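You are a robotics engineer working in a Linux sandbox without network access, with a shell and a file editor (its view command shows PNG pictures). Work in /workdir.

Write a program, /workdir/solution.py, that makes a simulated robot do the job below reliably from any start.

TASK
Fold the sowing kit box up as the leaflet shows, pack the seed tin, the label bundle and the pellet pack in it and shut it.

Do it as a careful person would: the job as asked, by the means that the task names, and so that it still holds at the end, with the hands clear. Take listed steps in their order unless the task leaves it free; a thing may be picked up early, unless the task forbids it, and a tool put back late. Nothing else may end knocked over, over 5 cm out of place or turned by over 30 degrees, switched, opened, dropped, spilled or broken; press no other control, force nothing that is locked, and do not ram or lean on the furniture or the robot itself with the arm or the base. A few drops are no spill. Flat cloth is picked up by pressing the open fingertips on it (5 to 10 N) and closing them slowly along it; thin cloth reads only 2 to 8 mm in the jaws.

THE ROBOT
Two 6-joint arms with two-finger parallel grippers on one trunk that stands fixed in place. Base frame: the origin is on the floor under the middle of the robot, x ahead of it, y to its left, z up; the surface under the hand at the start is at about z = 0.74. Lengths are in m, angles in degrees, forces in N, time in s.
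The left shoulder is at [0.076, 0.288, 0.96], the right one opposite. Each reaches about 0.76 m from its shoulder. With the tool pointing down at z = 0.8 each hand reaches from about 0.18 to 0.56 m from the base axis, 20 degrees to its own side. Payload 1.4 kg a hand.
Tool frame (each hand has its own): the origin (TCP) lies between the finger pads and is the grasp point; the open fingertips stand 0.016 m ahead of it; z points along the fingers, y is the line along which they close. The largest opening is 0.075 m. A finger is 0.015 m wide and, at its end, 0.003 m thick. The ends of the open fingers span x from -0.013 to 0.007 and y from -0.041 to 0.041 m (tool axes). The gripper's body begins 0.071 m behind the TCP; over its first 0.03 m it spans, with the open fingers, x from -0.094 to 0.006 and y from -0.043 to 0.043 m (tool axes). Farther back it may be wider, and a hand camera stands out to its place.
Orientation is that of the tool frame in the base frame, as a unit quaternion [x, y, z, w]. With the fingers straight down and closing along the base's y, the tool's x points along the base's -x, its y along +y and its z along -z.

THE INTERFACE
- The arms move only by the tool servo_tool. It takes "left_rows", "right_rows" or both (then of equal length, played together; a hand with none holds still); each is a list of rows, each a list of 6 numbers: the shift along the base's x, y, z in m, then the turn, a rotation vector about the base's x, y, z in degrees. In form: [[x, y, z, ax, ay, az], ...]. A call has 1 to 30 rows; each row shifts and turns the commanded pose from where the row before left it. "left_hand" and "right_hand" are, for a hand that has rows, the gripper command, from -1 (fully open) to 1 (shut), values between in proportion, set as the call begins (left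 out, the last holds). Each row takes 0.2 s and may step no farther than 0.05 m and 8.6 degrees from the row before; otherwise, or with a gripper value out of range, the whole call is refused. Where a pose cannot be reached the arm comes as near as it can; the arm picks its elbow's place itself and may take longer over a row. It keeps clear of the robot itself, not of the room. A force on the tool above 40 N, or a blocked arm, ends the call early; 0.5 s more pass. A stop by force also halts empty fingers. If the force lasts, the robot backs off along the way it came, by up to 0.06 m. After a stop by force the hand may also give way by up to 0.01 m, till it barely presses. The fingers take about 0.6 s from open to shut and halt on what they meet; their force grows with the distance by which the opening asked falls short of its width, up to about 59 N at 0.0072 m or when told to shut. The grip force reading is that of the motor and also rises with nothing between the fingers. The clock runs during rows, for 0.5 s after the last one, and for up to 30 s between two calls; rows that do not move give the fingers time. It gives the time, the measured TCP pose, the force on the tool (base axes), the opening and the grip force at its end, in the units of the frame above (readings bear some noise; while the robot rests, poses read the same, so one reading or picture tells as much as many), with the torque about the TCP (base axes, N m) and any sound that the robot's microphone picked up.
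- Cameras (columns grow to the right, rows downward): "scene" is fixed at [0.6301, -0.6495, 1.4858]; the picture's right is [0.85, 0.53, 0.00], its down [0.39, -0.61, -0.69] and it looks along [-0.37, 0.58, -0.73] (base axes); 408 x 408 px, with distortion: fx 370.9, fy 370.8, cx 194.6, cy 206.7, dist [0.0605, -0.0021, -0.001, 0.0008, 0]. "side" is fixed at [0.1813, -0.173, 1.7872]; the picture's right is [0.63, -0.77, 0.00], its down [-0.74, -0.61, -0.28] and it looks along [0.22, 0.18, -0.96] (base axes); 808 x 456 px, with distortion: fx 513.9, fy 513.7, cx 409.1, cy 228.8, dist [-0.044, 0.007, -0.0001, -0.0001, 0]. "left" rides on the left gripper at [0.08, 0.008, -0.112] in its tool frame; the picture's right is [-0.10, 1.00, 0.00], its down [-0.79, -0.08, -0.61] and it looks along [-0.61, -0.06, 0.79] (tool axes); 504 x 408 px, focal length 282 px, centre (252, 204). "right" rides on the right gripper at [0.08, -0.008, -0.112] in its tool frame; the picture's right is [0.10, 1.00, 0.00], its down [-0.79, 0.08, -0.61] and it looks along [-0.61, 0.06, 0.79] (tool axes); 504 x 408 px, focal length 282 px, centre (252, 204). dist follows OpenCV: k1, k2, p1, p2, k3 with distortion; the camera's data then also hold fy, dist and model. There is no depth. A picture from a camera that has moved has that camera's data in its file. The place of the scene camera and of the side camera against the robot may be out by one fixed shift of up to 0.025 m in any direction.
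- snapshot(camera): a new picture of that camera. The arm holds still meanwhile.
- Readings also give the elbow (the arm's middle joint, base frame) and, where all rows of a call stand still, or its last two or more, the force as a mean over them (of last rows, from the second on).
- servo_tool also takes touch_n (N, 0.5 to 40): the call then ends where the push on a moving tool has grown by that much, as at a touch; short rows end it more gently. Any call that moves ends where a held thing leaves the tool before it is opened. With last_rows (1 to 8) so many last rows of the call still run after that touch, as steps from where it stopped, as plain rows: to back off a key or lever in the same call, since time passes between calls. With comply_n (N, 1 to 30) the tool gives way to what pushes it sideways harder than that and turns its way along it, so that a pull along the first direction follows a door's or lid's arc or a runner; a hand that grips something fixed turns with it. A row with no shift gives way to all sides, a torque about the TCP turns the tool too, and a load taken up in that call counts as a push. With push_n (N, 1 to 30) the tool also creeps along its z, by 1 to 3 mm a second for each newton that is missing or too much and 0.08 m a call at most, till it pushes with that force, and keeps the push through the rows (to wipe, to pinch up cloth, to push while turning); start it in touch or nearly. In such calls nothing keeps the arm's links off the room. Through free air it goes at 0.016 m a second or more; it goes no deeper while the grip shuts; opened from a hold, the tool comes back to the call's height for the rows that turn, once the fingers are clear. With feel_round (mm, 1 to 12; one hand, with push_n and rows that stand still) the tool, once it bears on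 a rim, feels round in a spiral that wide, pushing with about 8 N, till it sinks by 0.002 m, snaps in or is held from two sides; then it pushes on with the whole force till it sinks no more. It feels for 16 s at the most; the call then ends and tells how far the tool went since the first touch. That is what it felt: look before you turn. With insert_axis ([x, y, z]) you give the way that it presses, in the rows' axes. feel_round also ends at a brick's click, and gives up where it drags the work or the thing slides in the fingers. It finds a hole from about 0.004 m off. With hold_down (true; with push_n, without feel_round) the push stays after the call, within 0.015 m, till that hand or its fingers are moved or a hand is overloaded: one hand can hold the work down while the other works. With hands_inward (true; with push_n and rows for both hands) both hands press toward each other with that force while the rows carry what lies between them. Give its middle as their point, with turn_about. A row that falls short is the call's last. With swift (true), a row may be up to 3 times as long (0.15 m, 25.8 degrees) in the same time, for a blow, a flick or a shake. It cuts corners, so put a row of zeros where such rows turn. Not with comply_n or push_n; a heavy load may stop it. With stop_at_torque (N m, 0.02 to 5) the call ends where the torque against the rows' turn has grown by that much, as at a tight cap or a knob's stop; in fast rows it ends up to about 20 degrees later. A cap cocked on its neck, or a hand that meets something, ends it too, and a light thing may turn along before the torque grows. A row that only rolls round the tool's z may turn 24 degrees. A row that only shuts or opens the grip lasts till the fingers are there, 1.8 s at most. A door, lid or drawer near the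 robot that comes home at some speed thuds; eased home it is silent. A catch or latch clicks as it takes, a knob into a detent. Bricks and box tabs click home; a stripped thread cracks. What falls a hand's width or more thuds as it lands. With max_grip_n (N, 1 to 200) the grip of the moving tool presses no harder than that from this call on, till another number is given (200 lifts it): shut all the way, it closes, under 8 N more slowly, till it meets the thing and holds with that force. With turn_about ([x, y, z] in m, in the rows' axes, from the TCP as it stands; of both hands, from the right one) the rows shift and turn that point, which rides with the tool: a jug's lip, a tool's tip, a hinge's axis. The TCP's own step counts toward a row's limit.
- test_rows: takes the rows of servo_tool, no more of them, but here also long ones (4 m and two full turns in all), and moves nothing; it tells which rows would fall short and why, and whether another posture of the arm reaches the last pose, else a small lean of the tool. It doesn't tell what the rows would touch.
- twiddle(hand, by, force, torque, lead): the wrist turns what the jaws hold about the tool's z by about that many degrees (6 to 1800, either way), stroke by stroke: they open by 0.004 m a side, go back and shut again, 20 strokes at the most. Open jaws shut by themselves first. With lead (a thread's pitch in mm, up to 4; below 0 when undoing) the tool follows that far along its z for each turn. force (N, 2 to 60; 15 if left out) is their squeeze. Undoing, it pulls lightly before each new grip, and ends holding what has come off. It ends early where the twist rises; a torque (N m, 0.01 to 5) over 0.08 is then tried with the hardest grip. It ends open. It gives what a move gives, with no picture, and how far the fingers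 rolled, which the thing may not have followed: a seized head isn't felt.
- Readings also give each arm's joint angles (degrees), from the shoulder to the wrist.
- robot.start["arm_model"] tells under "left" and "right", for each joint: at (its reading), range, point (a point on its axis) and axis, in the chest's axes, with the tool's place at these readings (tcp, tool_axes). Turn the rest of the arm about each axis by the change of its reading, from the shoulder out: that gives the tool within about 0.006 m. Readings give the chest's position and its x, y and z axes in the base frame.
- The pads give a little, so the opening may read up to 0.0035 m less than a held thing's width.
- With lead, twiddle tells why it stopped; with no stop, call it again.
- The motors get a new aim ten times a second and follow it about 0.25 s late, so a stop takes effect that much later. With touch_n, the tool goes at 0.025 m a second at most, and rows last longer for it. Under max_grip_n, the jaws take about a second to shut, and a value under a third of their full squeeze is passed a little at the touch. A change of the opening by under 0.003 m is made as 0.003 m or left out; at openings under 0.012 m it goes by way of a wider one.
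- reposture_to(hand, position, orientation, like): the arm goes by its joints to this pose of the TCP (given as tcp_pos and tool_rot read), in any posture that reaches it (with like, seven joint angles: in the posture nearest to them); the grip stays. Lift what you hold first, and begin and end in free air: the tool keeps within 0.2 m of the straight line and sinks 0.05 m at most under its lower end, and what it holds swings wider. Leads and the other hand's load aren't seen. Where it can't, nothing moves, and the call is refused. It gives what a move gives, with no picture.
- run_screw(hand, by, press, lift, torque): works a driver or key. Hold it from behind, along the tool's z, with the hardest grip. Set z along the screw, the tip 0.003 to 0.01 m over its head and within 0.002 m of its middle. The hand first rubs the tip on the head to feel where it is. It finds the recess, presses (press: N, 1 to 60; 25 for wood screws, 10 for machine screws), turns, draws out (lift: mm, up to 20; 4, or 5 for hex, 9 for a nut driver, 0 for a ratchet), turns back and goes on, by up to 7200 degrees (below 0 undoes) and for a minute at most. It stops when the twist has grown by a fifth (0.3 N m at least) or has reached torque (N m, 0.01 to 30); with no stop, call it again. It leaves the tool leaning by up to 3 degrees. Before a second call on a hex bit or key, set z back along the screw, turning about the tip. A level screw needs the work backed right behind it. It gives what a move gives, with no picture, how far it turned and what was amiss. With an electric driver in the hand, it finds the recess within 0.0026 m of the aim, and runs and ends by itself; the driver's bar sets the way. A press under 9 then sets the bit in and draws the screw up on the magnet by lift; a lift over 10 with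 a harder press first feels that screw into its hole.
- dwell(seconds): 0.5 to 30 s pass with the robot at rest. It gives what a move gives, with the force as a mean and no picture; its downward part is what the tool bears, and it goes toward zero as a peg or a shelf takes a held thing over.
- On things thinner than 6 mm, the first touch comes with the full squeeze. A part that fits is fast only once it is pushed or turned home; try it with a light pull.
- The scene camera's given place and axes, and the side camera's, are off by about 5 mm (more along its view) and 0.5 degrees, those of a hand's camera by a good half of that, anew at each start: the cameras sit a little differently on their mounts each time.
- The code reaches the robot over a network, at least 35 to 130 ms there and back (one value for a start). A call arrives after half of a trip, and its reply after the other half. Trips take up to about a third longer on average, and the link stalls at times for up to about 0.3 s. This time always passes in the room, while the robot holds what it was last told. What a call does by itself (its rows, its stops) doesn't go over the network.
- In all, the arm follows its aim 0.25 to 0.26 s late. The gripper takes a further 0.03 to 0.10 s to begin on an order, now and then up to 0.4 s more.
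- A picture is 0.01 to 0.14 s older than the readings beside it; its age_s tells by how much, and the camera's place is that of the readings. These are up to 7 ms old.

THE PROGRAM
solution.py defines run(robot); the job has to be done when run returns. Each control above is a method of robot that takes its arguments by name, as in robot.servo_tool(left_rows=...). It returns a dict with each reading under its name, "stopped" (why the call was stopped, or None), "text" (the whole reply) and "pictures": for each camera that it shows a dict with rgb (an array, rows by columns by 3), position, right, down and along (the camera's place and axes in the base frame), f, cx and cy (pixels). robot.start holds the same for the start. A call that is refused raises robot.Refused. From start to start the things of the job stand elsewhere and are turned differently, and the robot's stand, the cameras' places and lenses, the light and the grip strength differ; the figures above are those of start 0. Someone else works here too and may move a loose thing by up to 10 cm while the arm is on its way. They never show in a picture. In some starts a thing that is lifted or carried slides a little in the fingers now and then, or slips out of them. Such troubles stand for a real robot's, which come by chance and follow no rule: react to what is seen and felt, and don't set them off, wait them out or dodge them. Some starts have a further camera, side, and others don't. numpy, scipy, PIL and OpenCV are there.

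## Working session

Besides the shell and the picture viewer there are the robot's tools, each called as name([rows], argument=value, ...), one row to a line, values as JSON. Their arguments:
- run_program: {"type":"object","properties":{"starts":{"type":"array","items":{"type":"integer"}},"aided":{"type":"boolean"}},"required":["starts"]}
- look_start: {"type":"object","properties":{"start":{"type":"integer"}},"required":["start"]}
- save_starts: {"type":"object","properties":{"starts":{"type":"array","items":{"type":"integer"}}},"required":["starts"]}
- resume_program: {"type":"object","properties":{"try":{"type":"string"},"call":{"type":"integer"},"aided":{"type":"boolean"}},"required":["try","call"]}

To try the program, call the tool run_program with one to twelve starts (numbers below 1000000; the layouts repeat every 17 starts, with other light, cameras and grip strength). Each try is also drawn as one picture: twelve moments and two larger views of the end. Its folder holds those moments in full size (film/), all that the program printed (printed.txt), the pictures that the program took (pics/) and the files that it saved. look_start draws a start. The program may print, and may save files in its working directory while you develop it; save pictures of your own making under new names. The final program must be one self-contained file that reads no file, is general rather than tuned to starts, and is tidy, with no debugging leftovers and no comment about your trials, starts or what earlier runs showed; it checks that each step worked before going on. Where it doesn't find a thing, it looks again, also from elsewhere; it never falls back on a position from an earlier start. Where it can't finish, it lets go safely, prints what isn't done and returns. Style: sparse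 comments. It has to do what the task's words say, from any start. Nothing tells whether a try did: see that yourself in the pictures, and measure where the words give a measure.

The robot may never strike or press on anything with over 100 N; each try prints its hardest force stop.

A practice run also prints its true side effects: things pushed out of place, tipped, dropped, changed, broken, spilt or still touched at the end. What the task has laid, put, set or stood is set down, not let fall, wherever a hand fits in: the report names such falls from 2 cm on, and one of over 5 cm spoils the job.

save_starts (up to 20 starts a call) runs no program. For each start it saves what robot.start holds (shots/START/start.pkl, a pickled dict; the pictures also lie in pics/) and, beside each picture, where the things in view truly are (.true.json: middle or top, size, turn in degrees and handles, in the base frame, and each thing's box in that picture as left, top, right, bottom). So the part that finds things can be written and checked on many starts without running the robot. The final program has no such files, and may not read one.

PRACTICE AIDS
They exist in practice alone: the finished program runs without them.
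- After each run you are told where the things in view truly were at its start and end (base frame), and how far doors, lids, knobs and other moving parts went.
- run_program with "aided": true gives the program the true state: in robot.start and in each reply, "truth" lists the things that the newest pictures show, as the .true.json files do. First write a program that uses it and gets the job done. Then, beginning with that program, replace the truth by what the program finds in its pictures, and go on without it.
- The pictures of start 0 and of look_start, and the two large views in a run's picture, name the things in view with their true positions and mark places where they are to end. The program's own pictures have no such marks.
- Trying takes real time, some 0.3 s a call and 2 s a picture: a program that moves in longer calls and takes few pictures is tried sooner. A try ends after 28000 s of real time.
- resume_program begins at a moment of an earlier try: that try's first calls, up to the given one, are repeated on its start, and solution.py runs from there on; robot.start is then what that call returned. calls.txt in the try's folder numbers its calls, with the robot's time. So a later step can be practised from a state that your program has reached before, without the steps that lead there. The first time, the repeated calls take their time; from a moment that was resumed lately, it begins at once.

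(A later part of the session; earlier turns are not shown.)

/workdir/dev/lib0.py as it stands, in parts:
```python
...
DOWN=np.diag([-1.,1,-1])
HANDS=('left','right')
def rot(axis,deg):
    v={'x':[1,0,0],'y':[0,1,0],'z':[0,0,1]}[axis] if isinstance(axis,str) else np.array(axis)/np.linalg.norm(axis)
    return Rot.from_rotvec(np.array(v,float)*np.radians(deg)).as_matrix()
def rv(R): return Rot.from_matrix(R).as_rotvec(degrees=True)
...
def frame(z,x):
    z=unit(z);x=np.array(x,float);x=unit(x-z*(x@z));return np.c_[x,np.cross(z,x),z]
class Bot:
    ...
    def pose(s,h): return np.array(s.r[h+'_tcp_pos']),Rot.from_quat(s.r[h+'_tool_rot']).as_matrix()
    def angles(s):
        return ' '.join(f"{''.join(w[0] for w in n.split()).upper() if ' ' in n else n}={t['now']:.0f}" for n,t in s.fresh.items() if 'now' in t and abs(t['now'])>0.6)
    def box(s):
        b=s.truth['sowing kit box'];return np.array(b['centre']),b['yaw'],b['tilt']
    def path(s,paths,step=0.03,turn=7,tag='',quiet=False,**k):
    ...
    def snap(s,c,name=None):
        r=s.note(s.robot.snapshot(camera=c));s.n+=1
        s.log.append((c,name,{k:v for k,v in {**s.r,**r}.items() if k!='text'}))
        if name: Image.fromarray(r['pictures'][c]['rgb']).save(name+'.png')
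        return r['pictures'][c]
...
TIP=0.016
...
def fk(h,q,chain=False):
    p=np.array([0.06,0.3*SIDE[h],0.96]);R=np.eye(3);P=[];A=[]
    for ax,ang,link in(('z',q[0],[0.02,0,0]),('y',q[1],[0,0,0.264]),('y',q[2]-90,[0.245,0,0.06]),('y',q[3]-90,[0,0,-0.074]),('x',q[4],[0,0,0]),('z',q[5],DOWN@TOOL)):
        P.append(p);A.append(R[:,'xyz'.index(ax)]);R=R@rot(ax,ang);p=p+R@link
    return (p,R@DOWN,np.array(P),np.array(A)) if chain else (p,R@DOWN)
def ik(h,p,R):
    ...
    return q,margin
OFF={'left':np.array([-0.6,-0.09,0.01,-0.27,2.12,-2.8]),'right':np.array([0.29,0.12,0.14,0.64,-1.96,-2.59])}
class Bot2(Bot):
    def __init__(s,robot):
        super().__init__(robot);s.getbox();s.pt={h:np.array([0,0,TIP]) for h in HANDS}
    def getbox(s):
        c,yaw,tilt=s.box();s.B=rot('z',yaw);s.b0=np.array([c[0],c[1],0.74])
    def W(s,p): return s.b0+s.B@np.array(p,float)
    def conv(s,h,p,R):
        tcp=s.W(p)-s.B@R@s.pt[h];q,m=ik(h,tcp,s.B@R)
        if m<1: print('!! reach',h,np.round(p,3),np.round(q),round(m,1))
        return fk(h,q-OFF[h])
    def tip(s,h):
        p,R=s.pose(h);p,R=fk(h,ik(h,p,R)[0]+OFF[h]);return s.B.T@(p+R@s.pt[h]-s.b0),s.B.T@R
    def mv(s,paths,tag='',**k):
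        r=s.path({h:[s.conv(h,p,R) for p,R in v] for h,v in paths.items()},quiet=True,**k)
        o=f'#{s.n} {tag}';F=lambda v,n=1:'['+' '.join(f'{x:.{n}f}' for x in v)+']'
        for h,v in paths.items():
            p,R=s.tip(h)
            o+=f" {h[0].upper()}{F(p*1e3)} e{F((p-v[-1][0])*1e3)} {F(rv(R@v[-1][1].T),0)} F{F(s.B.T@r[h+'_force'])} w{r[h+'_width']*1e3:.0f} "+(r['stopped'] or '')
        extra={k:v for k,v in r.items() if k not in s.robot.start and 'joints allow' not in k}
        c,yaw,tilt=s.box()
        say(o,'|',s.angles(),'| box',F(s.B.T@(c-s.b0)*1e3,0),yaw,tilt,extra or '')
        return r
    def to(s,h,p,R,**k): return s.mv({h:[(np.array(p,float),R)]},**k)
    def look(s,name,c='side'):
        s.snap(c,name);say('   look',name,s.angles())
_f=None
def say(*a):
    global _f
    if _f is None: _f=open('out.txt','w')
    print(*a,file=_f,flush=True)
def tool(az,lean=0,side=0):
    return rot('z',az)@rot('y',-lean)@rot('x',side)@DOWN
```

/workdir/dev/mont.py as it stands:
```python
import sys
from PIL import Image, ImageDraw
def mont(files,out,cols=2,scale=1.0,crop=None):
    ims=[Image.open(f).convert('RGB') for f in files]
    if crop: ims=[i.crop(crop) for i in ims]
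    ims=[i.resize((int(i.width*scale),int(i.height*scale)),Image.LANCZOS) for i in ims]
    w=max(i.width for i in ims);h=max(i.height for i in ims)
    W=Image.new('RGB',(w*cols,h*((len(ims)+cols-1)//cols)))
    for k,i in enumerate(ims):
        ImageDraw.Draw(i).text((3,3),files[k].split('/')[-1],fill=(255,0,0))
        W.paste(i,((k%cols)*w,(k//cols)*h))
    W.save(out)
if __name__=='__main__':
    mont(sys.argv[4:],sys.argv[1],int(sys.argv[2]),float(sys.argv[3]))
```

run_program(starts=[0], aided=true)

```text
start 0: the program ran to its end; ended at 34 s after 24 calls; force stops 0; side effects: kit box is still touched; kit box inner is still touched; picture: runs/008_start0/film.png
truly, at the start (base frame, m): sowing kit box middle [0.406, 0.093, 0.741], turned 16.0 degrees; seed tin middle [0.613, -0.158, 0.75], turned 118.0 degrees; sowing kit box inside top [0.406, 0.094, 0.743], turned 16.0 degrees; label bundle middle [0.431, -0.2, 0.749], turned -17.0 degrees; pellet pack middle [0.342, -0.332, 0.75], turned -178.0 degrees; sowing kit box left side middle [0.305, 0.063, 0.741], turned to -0.0 degrees (shut 90.0, open 0.0); sowing kit box left back ear middle [0.277, 0.159, 0.741], turned to 0.0 degrees (shut 90.0, open 0.0); sowing kit box left front ear middle [0.334, -0.036, 0.741], turned to -0.0 degrees (shut 90.0, open 0.0); sowing kit box back wall middle [0.378, 0.189, 0.741], turned to -0.0 degrees (shut 90.0, open 0.0); sowing kit box front wall middle [0.435, -0.004, 0.741], turned to -0.0 degrees (shut 90.0, open 0.0); sowing kit box wall top middle [0.442, -0.03, 0.741], turned to -0.0 degrees (shut 90.0, open 0.0); sowing kit box inner wall middle [0.45, -0.056, 0.741], turned to 0.0 degrees (shut 90.0, open 0.0); sowing kit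 box right side middle [0.508, 0.122, 0.741], turned to -0.0 degrees (shut 90.0, open 0.0); sowing kit box left lid wing middle [0.258, 0.257, 0.741], turned to 0.0 degrees (shut 90.0, open 0.0); sowing kit box lid middle [0.351, 0.281, 0.741], turned to 0.0 degrees (shut 90.0, open 0.0); sowing kit box right back ear middle [0.479, 0.218, 0.741], turned to 0.0 degrees (shut 90.0, open 0.0)
truly, at the end (base frame, m): sowing kit box middle [0.413, 0.098, 0.741], turned 17.0 degrees; seed tin middle [0.613, -0.158, 0.75], turned 118.0 degrees; sowing kit box inside top [0.413, 0.099, 0.743], turned 17.0 degrees; label bundle middle [0.431, -0.2, 0.749], turned -17.0 degrees; pellet pack middle [0.342, -0.332, 0.75], turned -178.0 degrees; sowing kit box front wall middle [0.442, 0.001, 0.741], turned to -0.0 degrees (shut 90.0, open 0.0); sowing kit box wall top middle [0.45, -0.025, 0.741], turned to -0.1 degrees (shut 90.0, open 0.0); sowing kit box inner wall middle [0.458, -0.051, 0.741], turned to 0.2 degrees (shut 90.0, open 0.0); sowing kit box right front ear middle [0.544, 0.03, 0.742], turned to 0.0 degrees (shut 90.0, open 0.0); sowing kit box left side middle [0.312, 0.067, 0.742], turned to -0.0 degrees (shut 90.0, open 0.0); sowing kit box left back ear middle [0.283, 0.163, 0.742], turned to 0.0 degrees (shut 90.0, open 0.0); sowing kit box right side middle [0.514, 0.128, 0.741], turned to 0.0 degrees (shut 90.0, open 0.0); sowing kit box left front ear middle [0.342, -0.031, 0.742], turned to 0.0 degrees (shut 90.0, open 0.0); sowing kit box back wall middle [0.384, 0.194, 0.742], turned to -0.0 degrees (shut 90.0, open 0.0); sowing kit box left lid wing middle [0.264, 0.261, 0.742], turned to 0.0 degrees (shut 90.0, open 0.0); sowing kit box lid middle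 [0.356, 0.285, 0.742], turned to -0.0 degrees (shut 90.0, open 0.0)
truly, parts that move: sowing kit box left side turns from 90 (shut) to 0 (open) degrees: -0 at the start, -0 to -0 on the way, -0 at the end; sowing kit box left back ear turns from 90 (shut) to 0 (open) degrees: 0 at the start, 0 to 0 on the way, 0 at the end; sowing kit box left front ear turns from 90 (shut) to 0 (open) degrees: -0 at the start, -0 to -0 on the way, 0 at the end; sowing kit box back wall turns from 90 (shut) to 0 (open) degrees: -0 at the start, -0 to -0 on the way, -0 at the end; sowing kit box front wall turns from 90 (shut) to 0 (open) degrees: -0 at the start, -0 to -0 on the way, -0 at the end; sowing kit box wall top turns from 90 (shut) to 0 (open) degrees: -0 at the start, -0.1 to -0 on the way, -0.1 at the end; sowing kit box inner wall turns from 90 (shut) to 0 (open) degrees: 0 at the start, 0 to 0.2 on the way, 0.2 at the end; sowing kit box right side turns from 90 (shut) to 0 (open) degrees: -0 at the start, -0 to -0 on the way, 0 at the end
```

```bash
cd /workdir; R=$(ls -d runs/* | tail -1); cat $R/out.txt $R/printed.txt; python3 dev/mont.py pics/m.png 4 0.8 $R/a?.png
```

```text
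finger -1.0
#1  L[-120.6 80.2 119.0] e[-0.6 0.2 -1.0] [0 0 0] F[0.5 -0.5 -0.3] w75  |  | box [0 0 1] 16.0 0 
#2  R[38.3 -100.1 81.1] e[-1.7 -0.1 1.1] [-0 -0 -0] F[-2.2 -1.3 1.2] w75  |  | box [0 0 1] 16.0 0 
#3  R[41.0 -99.7 14.8] e[1.0 0.3 2.8] [-0 -0 -0] F[-1.1 -0.7 -0.6] w75  |  | box [0 0 1] 16.0 0 
#4  R[47.7 -96.5 4.4] e[9.7 4.5 39.4] [0 -2 -0] F[-5.1 -2.8 13.2] w75  |  | box [7 1 1] 17.0 0 
#5  L[-139.0 50.7 8.9] e[-1.0 0.7 0.9] [0 -0 0] F[-0.3 1.0 0.0] w75  |  | box [7 1 1] 17.0 0 
#6  L[-139.5 49.6 3.9] e[-1.5 -0.4 5.9] [0 -0 0] F[-1.4 1.0 5.2] w75  |  | box [7 2 1] 17.0 0 
#8  L[-136.6 49.9 3.5] e[-24.6 -0.1 5.5] [1 5 -2] F[-9.2 -0.0 12.4] w75  |  | box [7 2 1] 17.0 0 
#10 5 L[-136.3 50.0 3.5] e[-26.8 -0.0 1.8] [0 6 -2] F[-7.9 -0.8 8.6] w75  |  | box [7 2 1] 17.0 0 
#11 10 L[-136.3 49.9 3.8] e[-26.0 -0.1 -1.5] [0 6 -2] F[-5.5 -0.5 5.7] w75  |  | box [7 2 1] 17.0 0 
#12 15 L[-115.8 51.8 8.4] e[-5.0 1.8 -0.5] [0 1 0] F[1.0 -0.3 -0.5] w75  |  | box [8 2 1] 17.0 0 
#13 20 L[-114.4 50.6 9.4] e[-3.3 0.6 -3.0] [0 1 -0] F[0.2 -0.4 -0.7] w75  |  | box [8 2 1] 17.0 0 
#15 30 L[-113.7 50.0 16.2] e[-2.9 -0.0 -2.8] [-0 1 -0] F[-0.4 -0.5 0.0] w75  |  | box [8 2 1] 17.0 0 
#16 45 L[-111.1 50.6 25.0] e[-3.4 0.6 -2.7] [0 1 -0] F[-0.6 0.2 -1.8] w75  |  | box [8 2 1] 17.0 0 
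#17 60 L[-104.2 50.2 31.8] e[-2.4 0.2 -2.6] [0 0 -0] F[-0.7 0.0 0.0] w75  |  | box [8 2 1] 17.0 0 
#18 75 L[-94.9 51.1 36.3] e[-2.1 1.1 -2.3] [0 0 0] F[-0.3 -0.0 -0.4] w75  |  | box [8 3 1] 17.0 0 
#19 90 L[-82.8 50.5 40.0] e[-1.3 0.5 -0.0] [0 -0 0] F[-0.1 0.8 0.1] w75  |  | box [8 3 1] 17.0 0 
   look a7 
#23  L[-139.8 49.5 48.7] e[0.2 -0.5 -1.3] [-0 0 -0] F[-0.4 -0.8 0.2] w75  |  | box [8 3 1] 17.0 0 
   look a8 
```

View /workdir/pics/m.png

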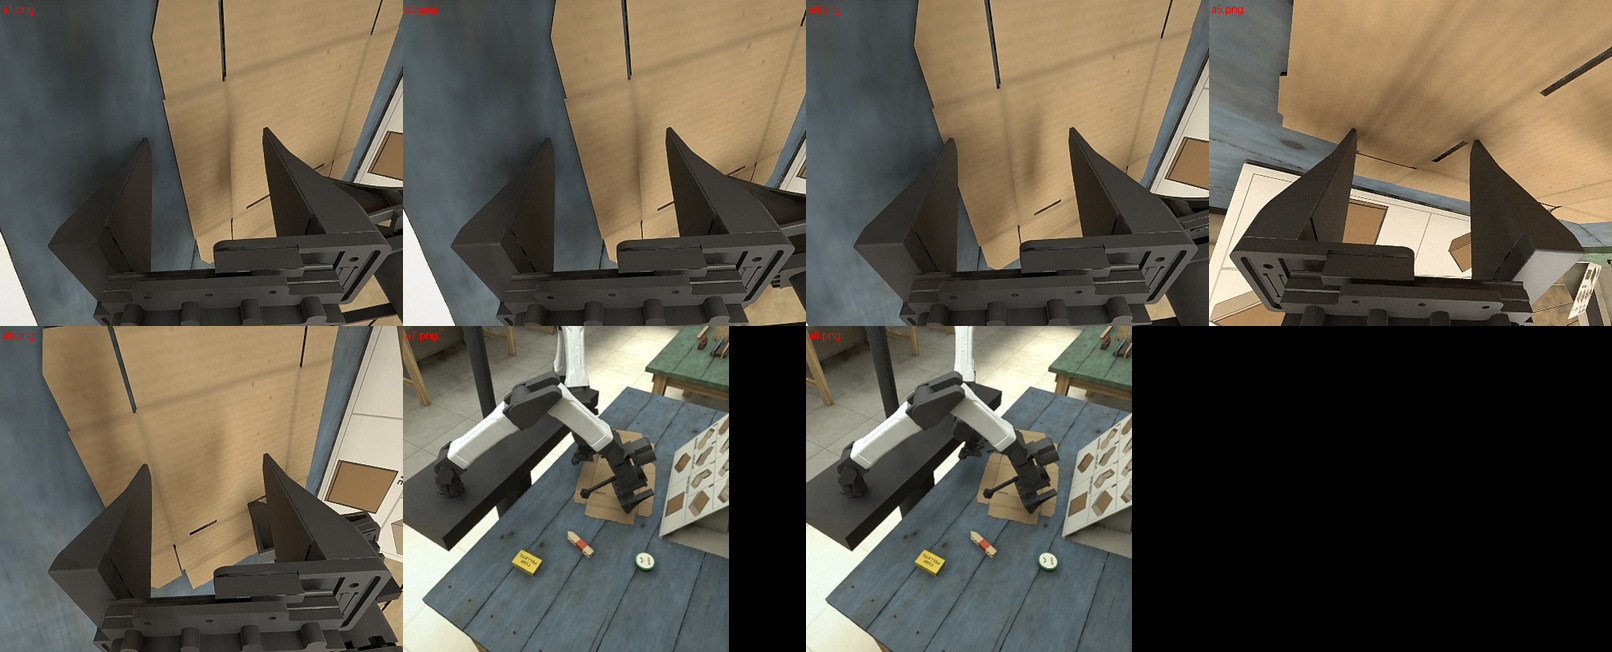

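```bash
cd /workdir; python3 - <<'E'
s=open('dev/lib0.py').read()
i=s.index('OFF={')
s=s[:i]+'''OFF={'left':np.array([-0.6,-0.09,0.01,-0.27,2.12,-2.8]),'right':np.array([0.29,0.12,0.14,0.64,-1.96,-2.59])}
KP=np.array([80,80,80,10,10,10.])
FRIC=np.zeros(6)
def jac(h,q,pt):
    p,R,P,A=fk(h,q,True);return np.cross(A,p+R@pt-P).T
def fmt(v,n=1): return '['+' '.join(f'{x:.{n}f}' for x in v)+']'
class Bot2(Bot):
    def __init__(s,robot):
        super().__init__(robot);s.getbox();s.pt={h:np.array([0,0,TIP]) for h in HANDS};s.jl=[]
    def getbox(s):
        c,yaw,tilt=s.box();s.b0=np.array([c[0],c[1],0.74])
        P={'left side':(-.0815,0),'right side':(.0815,0),'back wall':(0,.0765),'front wall':(0,-.0765)}
        A=[(np.array(v),np.array(s.fresh[k]['pivot'][:2])-c[:2]) for k,v in P.items() if k in s.fresh]
        y2=np.degrees(np.arctan2(sum(a[0]*b[1]-a[1]*b[0] for a,b in A),sum(a@b for a,b in A))) if A else yaw
        s.B=rot('z',yaw+0.5*np.clip((y2-yaw+180)%360-180,-1,1))
    def W(s,p): return s.b0+s.B@np.array(p,float)
    def conv(s,h,p,R,F=None):
        tcp=s.W(p)-s.B@R@s.pt[h];q,m=ik(h,tcp,s.B@R)
        if m<1: print('!! reach',h,np.round(p,3),np.round(q),round(m,1))
        if F is not None: q=q+np.degrees(jac(h,q,s.pt[h]).T@s.B@np.array(F,float)/KP)
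        return fk(h,q-OFF[h])
    def q(s,h): return ik(h,*s.pose(h))[0]
    def tip(s,h):
        p,R=fk(h,s.q(h)+OFF[h]);return s.B.T@(p+R@s.pt[h]-s.b0),s.B.T@R
    def force(s,h):
        q=s.q(h);w=1/np.array([.5,.5,.5,.07,.07,.07])
        return s.B.T@np.linalg.lstsq(jac(h,q,s.pt[h]).T*w[:,None],w*KP*np.radians(ik(h,*s.cmd[h])[0]-q),rcond=None)[0]
    def mv(s,paths,tag='',**k):
        q0={h:s.q(h) for h in paths}
        r=s.path({h:[s.conv(h,*w) for w in v] for h,v in paths.items()},quiet=True,**k)
        o=f'#{s.n} {tag}'
        for h,v in paths.items():
            p,R=s.tip(h);s.jl.append((h,tag,q0[h],ik(h,*s.cmd[h])[0],s.q(h),r[h+'_joint angles'],r[h+'_force'],r[h+'_ft_torque']))
            o+=f" {h[0].upper()}{fmt(p*1e3)} e{fmt((p-v[-1][0])*1e3)} {fmt(rv(R@v[-1][1].T),0)} F{fmt(s.force(h))} w{r[h+'_width']*1e3:.0f} "+(r['stopped'] or '')
        extra={k:v for k,v in r.items() if k not in s.robot.start and 'joints allow' not in k}
        c,yaw,tilt=s.box()
        say(o,'|',s.angles(),'| box',fmt(s.B.T@(c-s.b0)*1e3,0),yaw,tilt,extra or '')
        return r
    def to(s,h,p,R,F=None,**k): return s.mv({h:[(np.array(p,float),R,F)]},**k)
    def look(s,name,c='side'):
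        s.snap(c,name);say('   look',name,s.angles())
    def save(s):
        super().save();pickle.dump(s.jl,open('jl.pkl','wb'))
_f=None
def say(*a):
    global _f
    if _f is None: _f=open('out.txt','w')
    print(*a,file=_f,flush=True)
def tool(az,lean=0,side=0):
    return rot('z',az)@rot('y',-lean)@rot('x',side)@DOWN
'''
open('dev/lib0.py','w').write(s)
E
cat > dev/e2.py <<'E'
def run(robot):
    b=Bot2(robot)
    RH=tool(25,25)
    L=np.radians(12)
    R=frame([np.sin(L),0,-np.cos(L)],[0,1,0])
    sg=np.sign(-R[2,1])
    b.to('left',[-0.12,0.08,0.12],R,left_hand=-1)
    b.pt['left']=np.array([0.002,sg*0.0375,TIP])
    b.to('right',[0.04,-0.10,0.08],RH,right_hand=-1)
    b.to('right',[0.04,-0.10,0.012],RH,step=0.015)
    b.to('right',[0.04,-0.10,0.004],RH,[0,0,-18],step=0.004)
    b.getbox()
    Y=0.05
    b.to('left',[-0.135,Y,0.008],R,step=0.015)
    b.to('left',[-0.135,Y,-0.002],R,step=0.002)
    b.snap('left','a1')
    z=b.tip('left')[0][2]
    b.to('left',[-0.130,Y,z],R,[2,0,-0.5],step=0.002)
    b.to('left',[-0.130,Y,z],R,[6,0,-0.5],step=0.002)
    b.snap('left','a3')
    x=b.tip('left')[0][0]
    for th in (3,6,10,15,20,30,45,60):
        t=np.radians(th);r=-0.0815-x
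        b.to('left',[-0.0815-r*np.cos(t),Y,z+r*np.sin(t)],R,[6*np.cos(t)+1.5*np.sin(t),0,-6*np.sin(t)+1.5*np.cos(t)] if th<25 else [3,0,0],step=0.002,tag=str(th))
        if th==20: b.snap('left','a4')
    b.snap('right','a5');b.snap('left','a6');b.look('a7','scene')
    b.to('left',[-0.14,Y,0.03],R,step=0.01)
    b.look('a8','scene')
    b.save()
E
cat dev/lib0.py dev/e2.py > solution.py; python3 dev/dry.py 0
```

```text
dry ok, calls 24
```

run_program(starts=[0], aided=true)

```text
start 0: the program ran to its end; ended at 38 s after 24 calls; force stops 0; side effects: kit box is still touched; kit box inner is still touched; picture: runs/009_start0/film.png
truly, at the start (base frame, m): sowing kit box middle [0.406, 0.093, 0.741], turned 16.0 degrees; seed tin middle [0.613, -0.158, 0.75], turned 118.0 degrees; sowing kit box inside top [0.406, 0.094, 0.743], turned 16.0 degrees; label bundle middle [0.431, -0.2, 0.749], turned -17.0 degrees; pellet pack middle [0.342, -0.332, 0.75], turned -178.0 degrees; sowing kit box left side middle [0.305, 0.063, 0.741], turned to -0.0 degrees (shut 90.0, open 0.0); sowing kit box left back ear middle [0.277, 0.159, 0.741], turned to 0.0 degrees (shut 90.0, open 0.0); sowing kit box left front ear middle [0.334, -0.036, 0.741], turned to -0.0 degrees (shut 90.0, open 0.0); sowing kit box back wall middle [0.378, 0.189, 0.741], turned to -0.0 degrees (shut 90.0, open 0.0); sowing kit box front wall middle [0.435, -0.004, 0.741], turned to -0.0 degrees (shut 90.0, open 0.0); sowing kit box wall top middle [0.442, -0.03, 0.741], turned to -0.0 degrees (shut 90.0, open 0.0); sowing kit box inner wall middle [0.45, -0.056, 0.741], turned to 0.0 degrees (shut 90.0, open 0.0); sowing kit box right side middle [0.508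, 0.122, 0.741], turned to -0.0 degrees (shut 90.0, open 0.0); sowing kit box left lid wing middle [0.258, 0.257, 0.741], turned to 0.0 degrees (shut 90.0, open 0.0); sowing kit box lid middle [0.351, 0.281, 0.741], turned to 0.0 degrees (shut 90.0, open 0.0); sowing kit box right back ear middle [0.479, 0.218, 0.741], turned to 0.0 degrees (shut 90.0, open 0.0)
truly, at the end (base frame, m): sowing kit box middle [0.411, 0.095, 0.741], turned 15.0 degrees; seed tin middle [0.613, -0.158, 0.75], turned 118.0 degrees; sowing kit box inside top [0.411, 0.097, 0.743], turned 15.0 degrees; label bundle middle [0.431, -0.2, 0.749], turned -17.0 degrees; pellet pack middle [0.342, -0.332, 0.75], turned -178.0 degrees; sowing kit box front wall middle [0.437, -0.002, 0.741], turned to -0.0 degrees (shut 90.0, open 0.0); sowing kit box wall top middle [0.444, -0.029, 0.741], turned to -0.2 degrees (shut 90.0, open 0.0); sowing kit box inner wall middle [0.451, -0.055, 0.741], turned to 0.3 degrees (shut 90.0, open 0.0); sowing kit box left side middle [0.309, 0.069, 0.742], turned to 0.3 degrees (shut 90.0, open 0.0); sowing kit box left back ear middle [0.284, 0.166, 0.742], turned to -0.0 degrees (shut 90.0, open 0.0); sowing kit box right front ear middle [0.539, 0.023, 0.742], turned to 1.0 degrees (shut 90.0, open 0.0); sowing kit box left front ear middle [0.335, -0.03, 0.742], turned to 1.0 degrees (shut 90.0, open 0.0); sowing kit box right side middle [0.514, 0.122, 0.741], turned to 0.0 degrees (shut 90.0, open 0.0); sowing kit box back wall middle [0.386, 0.193, 0.742], turned to 0.1 degrees (shut 90.0, open 0.0); sowing kit box left lid wing middle [0.269, 0.264, 0.742], turned to 0.1 degrees (shut 90.0, open 0.0); sowing kit box lid middle [0.362, 0.285, 0.742],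 turned to -0.1 degrees (shut 90.0, open 0.0)
truly, parts that move: sowing kit box left side turns from 90 (shut) to 0 (open) degrees: -0 at the start, -0 to 4.7 on the way, 0.3 at the end; sowing kit box left back ear turns from 90 (shut) to 0 (open) degrees: 0 at the start, 0 to 0 on the way, -0 at the end; sowing kit box left front ear turns from 90 (shut) to 0 (open) degrees: -0 at the start, -0 to 1.5 on the way, 1 at the end; sowing kit box back wall turns from 90 (shut) to 0 (open) degrees: -0 at the start, -1 to 0.1 on the way, 0.1 at the end; sowing kit box front wall turns from 90 (shut) to 0 (open) degrees: -0 at the start, -0 to 1.9 on the way, -0 at the end; sowing kit box wall top turns from 90 (shut) to 0 (open) degrees: -0 at the start, -0.2 to -0 on the way, -0.2 at the end; sowing kit box inner wall turns from 90 (shut) to 0 (open) degrees: 0 at the start, 0 to 0.3 on the way, 0.3 at the end; sowing kit box right side turns from 90 (shut) to 0 (open) degrees: -0 at the start, -0 to -0 on the way, 0 at the end
```

```bash
cd /workdir; R=$(ls -d runs/* | tail -1); cat $R/out.txt $R/printed.txt; python3 dev/mont.py pics/m.png 4 0.8 $R/a?.png
```

```text
#1  L[-119.8 80.7 118.3] e[0.2 0.7 -1.7] [-0 0 0] F[-0.2 -0.0 1.4] w75  |  | box [0 0 1] 16.0 0 
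#2  R[39.1 -101.8 81.2] e[-0.9 -1.8 1.2] [-0 -0 -0] F[0.1 0.3 -0.5] w75  |  | box [0 0 1] 16.0 0 
#3  R[40.6 -101.1 14.7] e[0.6 -1.1 2.7] [-0 -0 -0] F[0.4 0.4 -1.0] w75  |  | box [0 0 1] 16.0 0 
#4  R[30.0 -104.3 1.4] e[-10.0 -4.3 -2.6] [-1 2 0] F[1.3 1.0 -19.3] w75  |  | box [0 0 1] 16.0 0 
#5  L[-135.7 51.4 8.6] e[-0.7 1.4 0.6] [0 0 0] F[0.2 -0.0 -0.4] w75  |  | box [0 0 1] 16.0 0 
#6  L[-135.3 49.7 2.2] e[-0.3 -0.3 4.2] [-0 -0 0] F[0.3 0.0 -3.4] w75  |  | box [0 0 1] 16.0 0 
#8  L[-127.7 50.5 2.6] e[2.3 0.5 0.5] [0 -1 0] F[1.5 -0.1 -0.6] w75  |  | box [0 0 1] 16.0 0 
#9  L[-125.3 51.2 2.8] e[4.7 1.2 0.6] [0 -1 0] F[5.1 -0.2 -0.6] w75  |  | box [1 -0 2] 16.0 0 
#11 3 L[-121.2 53.7 4.3] e[4.0 3.7 -0.1] [1 -1 -0] F[5.1 -0.5 1.6] w75  | LS=1 | box [4 -0 2] 15.0 0 
#12 6 L[-120.2 54.4 5.1] e[4.8 4.4 -1.6] [1 -1 -0] F[5.1 -0.6 2.5] w75  | LS=2 | box [4 1 2] 15.0 0 
#13 10 L[-119.9 54.4 6.6] e[4.7 4.4 -3.2] [1 -1 -0] F[5.0 -0.6 3.3] w75  | LS=3 BW=-1 | box [5 1 2] 15.0 0 
#14 15 L[-120.0 54.4 9.0] e[3.7 4.4 -4.5] [1 -1 -0] F[4.9 -0.6 3.8] w75  | FW=1 LS=4 RFE=1 BW=-1 LFE=1 | box [5 1 3] 15.0 1 
#15 20 L[-119.2 55.1 11.3] e[3.5 5.1 -5.8] [1 -1 -0] F[4.8 -0.6 4.4] w75  | FW=2 LS=5 RFE=2 BW=-1 LFE=2 | box [5 1 4] 15.0 2 
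#17 30 L[-104.2 46.0 25.1] e[15.2 -4.0 1.0] [-1 -3 0] F[0.3 -0.1 0.8] w75  | RFE=1 LFE=1 | box [6 0 1] 15.0 0 
#18 45 L[-96.3 46.2 32.7] e[16.2 -3.8 -0.4] [-1 -3 0] F[-0.1 -0.1 2.0] w75  | RFE=1 LFE=1 | box [6 0 1] 15.0 0 
#19 60 L[-87.0 46.4 40.3] e[16.3 -3.6 0.3] [-1 -4 0] F[-0.2 -0.1 1.8] w75  | RFE=1 LFE=1 | box [6 0 1] 15.0 0 
   look a7 RFE=1 LFE=1
#23  L[-138.2 52.3 29.2] e[1.8 2.3 -0.8] [0 0 0] F[-0.2 -0.2 0.7] w75  | RFE=1 LFE=1 | box [5 1 1] 15.0 0 
   look a8 RFE=1 LFE=1
```

```bash
cd /workdir; cat > dev/e2.py <<'E'
def grip(w): return float(np.clip(1-2*w/0.075,-1,1))
def run(robot):
    b=Bot2(robot)
    Rt=lambda a:frame([-np.sin(np.radians(a)),0,-np.cos(np.radians(a))],[0,1,0])
    sg=np.sign(Rt(0)[0,1]);Y=0.03;w=0.064
    b.pt['left']=np.array([0.002,sg*(w/2+0.0015),TIP])
    b.to('left',[-0.072,Y,0.10],Rt(0),left_hand=grip(w))
    b.to('left',[-0.072,Y,0.010],Rt(-3.2),step=0.015)
    b.to('left',[-0.072,Y,0.003],Rt(-3.2),[0,0,-14],step=0.003)
    b.snap('left','a1')
    b.to('left',[-0.074,Y,0.003],Rt(-3.2),[0,0,-14],left_hand=1,max_grip_n=9)
    b.to('left',[-0.074,Y,0.003],Rt(-3.2),[0,0,-14],step=0.0001)
    say(b.r['left_grip_force'],b.r['left_width'])
    b.snap('left','a2')
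    b.pt['left']=np.array([0.002,sg*(b.r['left_width']/2+0.0015),TIP])
    p=b.tip('left')[0];p[2]=0.003
    for a in (0,3,6,10,15,20,27,35):
        b.to('left',p,Rt(a),[0,0,-14],turn=1.5,tag=str(a))
    b.snap('left','a3');b.look('a4','scene')
    for a in (30,25,20,15,10,5,0):
        b.to('left',p,Rt(a),[0,0,-14],turn=1.5,tag=str(a))
    b.to('left',p,Rt(0),[0,0,-14],left_hand=-1)
    b.to('left',p+[0,0,0.06],Rt(0),step=0.01)
    b.snap('left','a5')
    b.save()
E
cat dev/lib0.py dev/e2.py > solution.py; python3 dev/dry.py 0
```

```text
dry ok, calls 27
```

run_program(starts=[0], aided=true)

```text
start 0: the program ran to its end; ended at 35 s after 27 calls; force stops 0; side effects: none; picture: runs/010_start0/film.png
truly, at the start (base frame, m): sowing kit box middle [0.406, 0.093, 0.741], turned 16.0 degrees; seed tin middle [0.613, -0.158, 0.75], turned 118.0 degrees; sowing kit box inside top [0.406, 0.094, 0.743], turned 16.0 degrees; label bundle middle [0.431, -0.2, 0.749], turned -17.0 degrees; pellet pack middle [0.342, -0.332, 0.75], turned -178.0 degrees; sowing kit box left side middle [0.305, 0.063, 0.741], turned to -0.0 degrees (shut 90.0, open 0.0); sowing kit box left back ear middle [0.277, 0.159, 0.741], turned to 0.0 degrees (shut 90.0, open 0.0); sowing kit box left front ear middle [0.334, -0.036, 0.741], turned to -0.0 degrees (shut 90.0, open 0.0); sowing kit box back wall middle [0.378, 0.189, 0.741], turned to -0.0 degrees (shut 90.0, open 0.0); sowing kit box front wall middle [0.435, -0.004, 0.741], turned to -0.0 degrees (shut 90.0, open 0.0); sowing kit box wall top middle [0.442, -0.03, 0.741], turned to -0.0 degrees (shut 90.0, open 0.0); sowing kit box inner wall middle [0.45, -0.056, 0.741], turned to 0.0 degrees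 (shut 90.0, open 0.0); sowing kit box right side middle [0.508, 0.122, 0.741], turned to -0.0 degrees (shut 90.0, open 0.0); sowing kit box left lid wing middle [0.258, 0.257, 0.741], turned to 0.0 degrees (shut 90.0, open 0.0); sowing kit box lid middle [0.351, 0.281, 0.741], turned to 0.0 degrees (shut 90.0, open 0.0); sowing kit box right back ear middle [0.479, 0.218, 0.741], turned to 0.0 degrees (shut 90.0, open 0.0)
truly, at the end (base frame, m): sowing kit box middle [0.352, 0.075, 0.741], turned 16.0 degrees; seed tin middle [0.613, -0.158, 0.75], turned 118.0 degrees; sowing kit box inside top [0.351, 0.076, 0.743], turned 16.0 degrees; label bundle middle [0.431, -0.2, 0.749], turned -17.0 degrees; pellet pack middle [0.342, -0.332, 0.75], turned -178.0 degrees; sowing kit box left side middle [0.25, 0.046, 0.742], turned to 2.2 degrees (shut 90.0, open 0.0); sowing kit box left back ear middle [0.223, 0.142, 0.742], turned to 0.1 degrees (shut 90.0, open 0.0); sowing kit box back wall middle [0.324, 0.171, 0.742], turned to 0.0 degrees (shut 90.0, open 0.0); sowing kit box front wall middle [0.379, -0.022, 0.742], turned to 0.3 degrees (shut 90.0, open 0.0); sowing kit box left front ear middle [0.278, -0.053, 0.743], turned to 0.3 degrees (shut 90.0, open 0.0); sowing kit box right side middle [0.453, 0.104, 0.742], turned to 0.0 degrees (shut 90.0, open 0.0); sowing kit box wall top middle [0.387, -0.049, 0.742], turned to -0.0 degrees (shut 90.0, open 0.0); sowing kit box right back ear middle [0.426, 0.2, 0.742], turned to 0.0 degrees (shut 90.0, open 0.0); sowing kit box lid middle [0.298, 0.263, 0.742], turned to -0.0 degrees (shut 90.0, open 0.0); sowing kit box left lid wing middle [0.205, 0.24, 0.742], turned to 0.2 degrees (shut 90.0, open 0.0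); sowing kit box inner wall middle [0.394, -0.075, 0.742], turned to -0.0 degrees (shut 90.0, open 0.0)
truly, parts that move: sowing kit box left side turns from 90 (shut) to 0 (open) degrees: -0 at the start, -0 to 13.1 on the way, 2.2 at the end; sowing kit box left back ear turns from 90 (shut) to 0 (open) degrees: 0 at the start, 0 to 0.1 on the way, 0.1 at the end; sowing kit box left front ear turns from 90 (shut) to 0 (open) degrees: -0 at the start, -0 to 0.3 on the way, 0.3 at the end; sowing kit box back wall turns from 90 (shut) to 0 (open) degrees: -0 at the start, -0 to 0.2 on the way, 0 at the end; sowing kit box front wall turns from 90 (shut) to 0 (open) degrees: -0 at the start, -0 to 0.4 on the way, 0.3 at the end; sowing kit box wall top turns from 90 (shut) to 0 (open) degrees: -0 at the start, -0 to -0 on the way, -0 at the end; sowing kit box inner wall turns from 90 (shut) to 0 (open) degrees: 0 at the start, 0 to 0 on the way, -0 at the end; sowing kit box right side turns from 90 (shut) to 0 (open) degrees: -0 at the start, -0 to -0 on the way, 0 at the end
```

```bash
cd /workdir; R=$(ls -d runs/* | tail -1); cat $R/out.txt $R/printed.txt; python3 dev/mont.py pics/m.png 3 0.8 $R/a?.png
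```

```text
#1  L[-71.5 31.8 99.0] e[0.5 1.8 -1.0] [0 0 0] F[-0.1 -0.1 0.7] w64  |  | box [0 0 1] 16.0 0 
#2  L[-70.3 30.2 11.4] e[1.7 0.2 1.4] [-0 0 0] F[0.2 0.0 -0.6] w64  |  | box [0 0 1] 16.0 0 
#3  L[-76.1 31.6 3.3] e[-4.1 1.6 0.3] [0 1 0] F[0.3 0.0 -15.1] w64  |  | box [0 0 1] 16.0 0 
#5  L[-74.3 31.4 4.2] e[-0.3 1.4 1.2] [0 1 -0] F[-0.1 -0.1 -15.0] w54  |  | box [-2 -1 1] 16.0 0 
#6  L[-74.8 31.5 4.2] e[-0.8 1.5 1.2] [-0 1 0] F[-0.1 0.0 -14.9] w52  |  | box [-2 -1 1] 16.0 0 {'left_mean force': [0.55, 0.09, 14.65], 'right_mean force': [-0.11, -0.46, 0.0]}
9.0 0.0522
#8 0 L[-79.4 32.6 3.3] e[1.3 1.1 0.3] [0 -1 0] F[-1.0 -0.3 -14.1] w52  | LS=2 | box [-2 -1 1] 16.0 0 
#9 3 L[-79.1 32.5 3.4] e[1.6 1.0 0.4] [0 -1 0] F[-1.0 -0.2 -14.0] w52  | LS=5 | box [-2 -1 1] 16.0 0 
#10 6 L[-78.5 32.8 3.5] e[2.2 1.3 0.5] [0 -1 0] F[-1.0 -0.4 -14.2] w52  | LS=9 | box [-2 -1 1] 16.0 0 
#11 10 L[-78.4 32.9 3.1] e[2.3 1.4 0.1] [0 -1 0] F[-1.1 -0.4 -13.9] w52  | LS=13 | box [-2 -1 1] 16.0 0 
#12 15 L[-77.6 30.7 1.6] e[3.1 -0.8 -1.4] [-0 -1 -0] F[-1.0 -0.3 -13.1] w38  | LS=2 | box [-3 -1 1] 16.0 0 
#13 20 L[-72.5 29.2 -3.2] e[8.2 -2.3 -6.2] [-1 -2 -1] F[-1.3 -0.4 -11.0] w9  | LS=2 | box [-10 -3 1] 16.0 0 
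#14 27 L[-71.9 28.2 -7.5] e[8.8 -3.3 -10.5] [-1 -2 -1] F[-0.8 -0.4 -9.7] w1  | LS=2 | box [-13 -4 1] 16.0 0 
#15 35 L[-72.0 29.6 -10.5] e[8.7 -1.8 -13.5] [-1 -2 -1] F[-0.4 -0.5 -9.3] w1  | LS=2 | box [-13 -4 1] 16.0 0 
   look a4 LS=2
#18 30 L[-72.4 28.4 -8.9] e[8.3 -3.1 -11.9] [-1 -1 -1] F[-0.2 -0.3 -9.6] w1  | LS=2 | box [-13 -4 1] 16.0 0 
#19 25 L[-71.8 28.1 -6.8] e[8.8 -3.3 -9.8] [-1 -1 -1] F[-0.6 -0.2 -9.9] w1  | LS=2 | box [-13 -4 1] 16.0 0 
#20 20 L[-71.7 28.1 -4.8] e[9.0 -3.4 -7.8] [-1 -1 -1] F[-0.9 -0.2 -10.4] w1  | LS=2 | box [-13 -3 1] 16.0 0 
#21 15 L[-71.0 27.9 -3.0] e[9.7 -3.5 -6.0] [-1 -1 -1] F[-1.2 -0.2 -10.7] w0  | LS=2 | box [-14 -4 1] 16.0 0 
#22 10 L[-71.0 27.9 -0.5] e[9.7 -3.6 -3.5] [-1 -1 -0] F[-1.3 -0.2 -11.7] w0  | LS=2 | box [-14 -4 1] 16.0 0 
#23 5 L[-71.1 27.6 1.8] e[9.6 -3.9 -1.2] [-1 -1 -0] F[-1.4 -0.0 -12.3] w0  | LS=2 | box [-14 -4 1] 16.0 0 
#24 0 L[-71.4 27.4 4.4] e[9.3 -4.0 1.4] [-1 -1 -0] F[-1.2 -0.2 -13.8] w0  | LS=2 | box [-15 -4 1] 16.0 0 
#25  L[-65.7 25.3 6.6] e[15.0 -6.2 3.6] [-1 -2 -0] F[-1.9 -0.2 -14.1] w74  |  | box [-45 -7 2] 16.0 0 {'left_mean force': [4.24, 1.48, 12.77], 'right_mean force': [-0.12, -0.16, -0.03]}
#26  L[-81.5 31.6 62.8] e[-0.8 0.1 -0.2] [-0 0 -0] F[0.1 0.0 0.1] w75  | LS=2 | box [-57 -2 1] 16.0 0 
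```

View /workdir/pics/m.png

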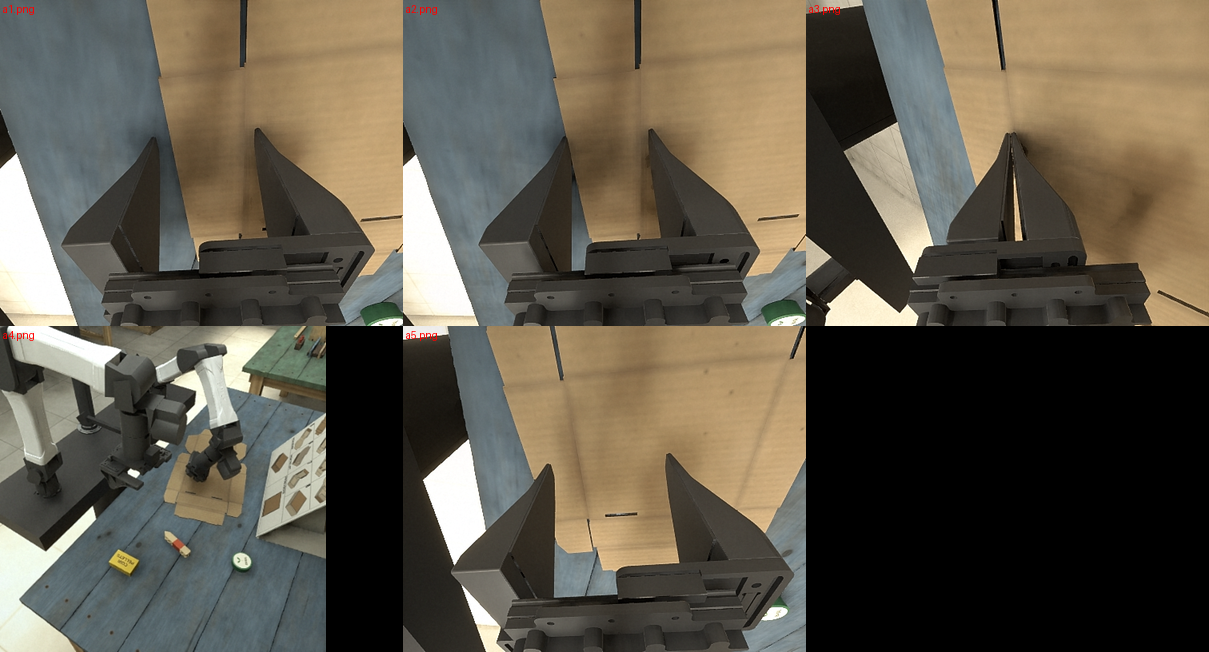

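```bash
cd /workdir; cat > dev/jl.py <<'E'
import sys;sys.path.insert(0,'dev')
from lib0 import *
for run in sys.argv[1:]:
  for h,tag,q0,qc,q,jr,F,T in pickle.load(open(run+'/jl.pkl','rb')):
    tau=KP*np.radians(qc-q);p,R,P,A=fk(h,q,True);J=np.r_[np.cross(A,p-P).T,A.T]
    print(h[0],f'{tag:3}','dq',fmt(q-q0),'tau',fmt(tau,2),'read',fmt(-J.T@np.r_[F,T],2),'w',fmt(np.linalg.solve(J.T,tau)[3:],2))
E
python3 dev/jl.py runs/009_start0 runs/010_start0
```

```text
l     dq [-13.0 -17.1 41.5 -28.7 8.8 -57.3] tau [-0.34 -0.24 -0.26 0.05 0.03 -0.03] read [-0.02 0.06 0.41 0.31 -0.02 0.03] w [0.17 -0.08 -0.04]
r     dq [26.7 39.8 -17.2 -48.4 3.4 16.4] tau [0.10 0.59 -0.63 0.00 0.04 -0.02] read [0.27 -0.12 -0.94 -0.83 0.10 -0.01] w [-0.97 1.34 0.06]
r     dq [0.0 6.5 4.5 -11.1 -0.0 -0.0] tau [0.05 0.46 0.03 -0.04 0.05 -0.01] read [-0.07 -0.39 -1.05 -0.76 -0.01 0.07] w [-0.09 0.18 0.01]
r     dq [0.1 1.3 0.1 1.2 0.1 0.3] tau [-0.03 8.84 5.38 0.76 -0.02 -0.06] read [-0.06 8.94 4.72 0.73 0.02 0.01] w [0.72 -0.82 -0.09]
l     dq [1.0 20.9 -0.0 -21.1 0.1 -1.1] tau [-0.12 0.30 -0.25 -0.04 0.01 -0.06] read [0.12 0.30 0.18 -0.02 0.02 0.01] w [0.39 0.23 0.03]
l     dq [-0.1 1.2 0.1 -1.5 0.1 -0.1] tau [0.05 1.05 0.17 -0.14 -0.00 -0.04] read [0.08 0.96 0.39 -0.21 0.01 0.01] w [0.33 0.15 0.03]
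l     dq [0.9 0.3 -0.6 0.0 0.5 -1.0] tau [0.38 0.04 -0.34 -0.23 0.21 -0.09] read [0.36 -0.02 -0.71 -0.56 0.21 -0.10] w [0.06 0.05 -0.01]
l     dq [0.2 0.0 -0.1 -0.1 0.3 -0.3] tau [1.04 -0.38 -1.05 -0.68 0.79 -0.23] read [1.33 -0.14 -0.87 -0.63 0.87 -0.25] w [0.09 -0.19 -0.03]
l 3   dq [0.7 0.1 -0.5 0.8 0.1 -1.1] tau [1.12 -1.09 -1.46 -0.69 0.81 -0.19] read [1.08 -1.04 -1.61 -0.79 0.80 -0.23] w [-0.02 -0.14 0.02]
l 6   dq [0.3 -0.1 -0.1 0.2 -0.2 -0.4] tau [0.80 -1.38 -1.47 -0.66 0.84 -0.13] read [1.54 -1.14 -1.55 -0.67 1.07 -0.28] w [-0.00 -0.37 0.02]
l 10  dq [0.0 -0.2 -0.1 0.3 -0.0 -0.0] tau [0.85 -1.62 -1.51 -0.63 0.84 -0.14] read [0.88 -1.33 -1.62 -0.62 0.75 -0.23] w [-0.11 -0.37 -0.00]
l 15  dq [-0.0 -0.4 -0.1 0.5 0.0 0.0] tau [1.05 -1.67 -1.69 -0.60 0.83 -0.16] read [0.83 -1.17 -1.64 -0.72 0.67 -0.19] w [-0.06 -0.14 0.04]
l 20  dq [0.2 -0.4 -0.0 0.4 -0.0 -0.1] tau [1.01 -1.63 -2.00 -0.55 0.81 -0.16] read [1.11 -1.18 -1.43 -0.55 0.81 -0.13] w [0.25 0.17 0.14]
l 30  dq [0.8 -1.6 -1.8 0.9 1.4 -0.8] tau [-0.12 -0.45 0.04 -0.05 0.06 0.02] read [0.05 -0.03 0.02 0.01 0.04 -0.00] w [-0.25 -0.35 -0.08]
l 45  dq [1.1 -0.6 -1.3 1.6 -0.0 -1.1] tau [-0.22 -0.77 -0.09 0.02 0.04 0.02] read [-0.13 -0.33 -0.46 -0.21 0.04 -0.05] w [-0.27 -0.34 -0.10]
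l 60  dq [1.3 -0.6 -1.3 1.3 -0.0 -1.3] tau [-0.11 -0.35 -0.51 0.06 0.01 0.01] read [-0.06 -0.03 -0.06 -0.04 -0.03 0.01] w [0.26 0.30 0.12]
l     dq [-5.8 -1.1 5.0 -0.1 -2.0 6.2] tau [-0.64 -0.19 -0.12 0.00 -0.00 0.07] read [0.07 0.13 -0.17 -0.19 0.01 -0.01] w [0.22 -0.25 0.01]
l     dq [-8.6 -0.4 23.6 -22.3 -2.1 -61.2] tau [-0.37 -0.12 -0.18 0.00 0.01 -0.02] read [-0.28 -0.33 -0.81 -0.49 -0.13 -0.01] w [0.19 -0.05 -0.05]
l     dq [-1.4 10.0 8.8 -20.5 2.8 1.1] tau [-0.49 0.23 0.27 -0.05 0.03 0.04] read [0.09 0.16 0.08 -0.03 0.01 -0.01] w [0.05 -0.36 -0.04]
l     dq [-0.4 1.1 0.4 -0.7 -0.7 0.4] tau [0.01 4.52 2.28 -0.43 -0.68 0.01] read [0.38 4.77 2.34 -0.42 -0.50 -0.06] w [-0.21 0.38 0.00]
l     dq [0.0 -0.1 0.1 -0.2 0.4 -0.2] tau [-0.43 4.51 2.50 -0.41 -0.75 0.09] read [-0.45 3.87 2.01 -0.34 -0.51 -0.12] w [-0.25 0.06 0.00]
l     dq [-0.0 -0.2 0.4 -0.4 -0.1 0.2] tau [-0.41 4.83 2.00 -0.35 -0.74 0.06] read [-0.22 4.36 2.32 -0.29 -0.58 0.03] w [0.40 0.70 0.04]
l 0   dq [1.0 0.8 -1.6 2.0 -1.4 -0.9] tau [0.23 4.19 2.08 -0.37 -0.80 -0.08] read [0.06 3.73 1.34 -0.75 -0.52 -0.11] w [-0.36 0.68 -0.03]
l 3   dq [1.5 0.6 -1.7 2.3 -2.8 -1.6] tau [0.03 4.52 1.70 -0.40 -0.65 -0.07] read [0.06 3.65 1.58 -0.53 -0.48 -0.05] w [0.23 1.08 -0.01]
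l 6   dq [1.3 1.1 -2.3 2.9 -2.4 -1.4] tau [0.02 4.36 1.97 -0.53 -0.58 -0.10] read [0.30 4.09 1.78 -0.67 -0.32 -0.13] w [-0.17 0.66 -0.01]
l 10  dq [1.7 1.5 -2.8 3.5 -3.2 -2.0] tau [0.05 4.45 1.67 -0.62 -0.45 -0.14] read [0.04 3.87 1.75 -0.58 -0.35 -0.16] w [0.06 0.97 -0.04]
l 15  dq [2.0 2.6 -4.1 4.4 -4.0 -3.0] tau [0.10 4.17 1.73 -0.72 -0.26 -0.13] read [-0.32 3.10 1.72 -0.31 -0.14 -0.09] w [-0.14 0.62 0.03]
l 20  dq [2.2 3.3 -4.4 3.8 -3.2 -3.2] tau [-0.29 3.43 1.66 -0.68 -0.18 -0.11] read [-1.06 3.40 1.30 -0.99 -0.34 -0.13] w [-0.26 0.08 0.07]
l 27  dq [2.4 4.9 -6.7 7.0 -4.7 -4.4] tau [-0.14 2.95 1.37 -0.85 0.01 -0.12] read [-0.42 2.89 1.02 -0.93 0.05 -0.15] w [-0.31 -0.19 0.18]
l 35  dq [2.6 6.2 -8.3 9.1 -4.7 -4.9] tau [-0.25 2.97 0.60 -1.11 0.17 -0.21] read [0.26 2.24 0.43 -1.12 0.40 -0.26] w [0.12 0.46 -0.11]
l 30  dq [-1.3 -3.6 4.9 -5.4 2.1 2.8] tau [-0.62 2.47 1.65 -1.02 0.21 -0.09] read [-0.23 3.09 1.20 -0.93 0.28 -0.18] w [-0.46 -1.33 0.40]
l 25  dq [-1.6 -3.8 5.2 -5.7 3.1 3.2] tau [-0.78 2.81 1.71 -0.82 0.10 -0.07] read [-0.54 3.51 1.93 -0.48 0.08 -0.09] w [-0.28 -0.85 0.19]
l 20  dq [-1.7 -3.3 4.5 -5.0 3.3 2.8] tau [-0.89 2.91 2.09 -0.68 -0.03 -0.01] read [-0.67 3.67 2.02 -0.45 -0.06 -0.06] w [-0.45 -1.05 0.23]
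l 15  dq [-1.9 -2.9 4.3 -5.0 3.8 2.7] tau [-0.97 3.12 2.27 -0.51 -0.21 0.05] read [-0.54 2.95 1.55 -0.41 -0.20 -0.04] w [-0.44 -0.87 0.15]
l 10  dq [-2.0 -2.5 3.7 -4.3 3.8 2.8] tau [-1.08 3.29 2.78 -0.43 -0.36 0.06] read [-0.85 3.97 2.60 0.00 -0.37 0.06] w [-0.76 -1.17 0.11]
l 5   dq [-2.0 -2.5 4.0 -4.7 3.9 2.2] tau [-1.24 4.00 2.42 -0.26 -0.49 0.17] read [-0.33 4.15 2.79 0.07 -0.31 0.08] w [0.04 -0.29 0.05]
l 0   dq [-2.3 -1.6 2.8 -3.4 4.4 2.5] tau [-1.18 4.11 3.17 -0.28 -0.69 0.20] read [-0.92 4.14 2.66 -0.02 -0.73 0.10] w [-0.66 -0.89 -0.01]
l     dq [0.1 -0.4 0.2 -1.0 1.1 -0.1] tau [-1.25 4.63 2.90 -0.10 -0.89 0.22] read [-1.14 3.73 2.30 -0.19 -0.59 0.18] w [-0.09 -0.15 0.02]
l     dq [-0.9 -8.0 -3.0 13.5 -1.6 1.2] tau [0.03 0.04 -0.09 -0.00 0.03 0.01] read [0.05 0.17 0.63 0.42 0.08 0.01] w [0.10 0.08 0.01]
```

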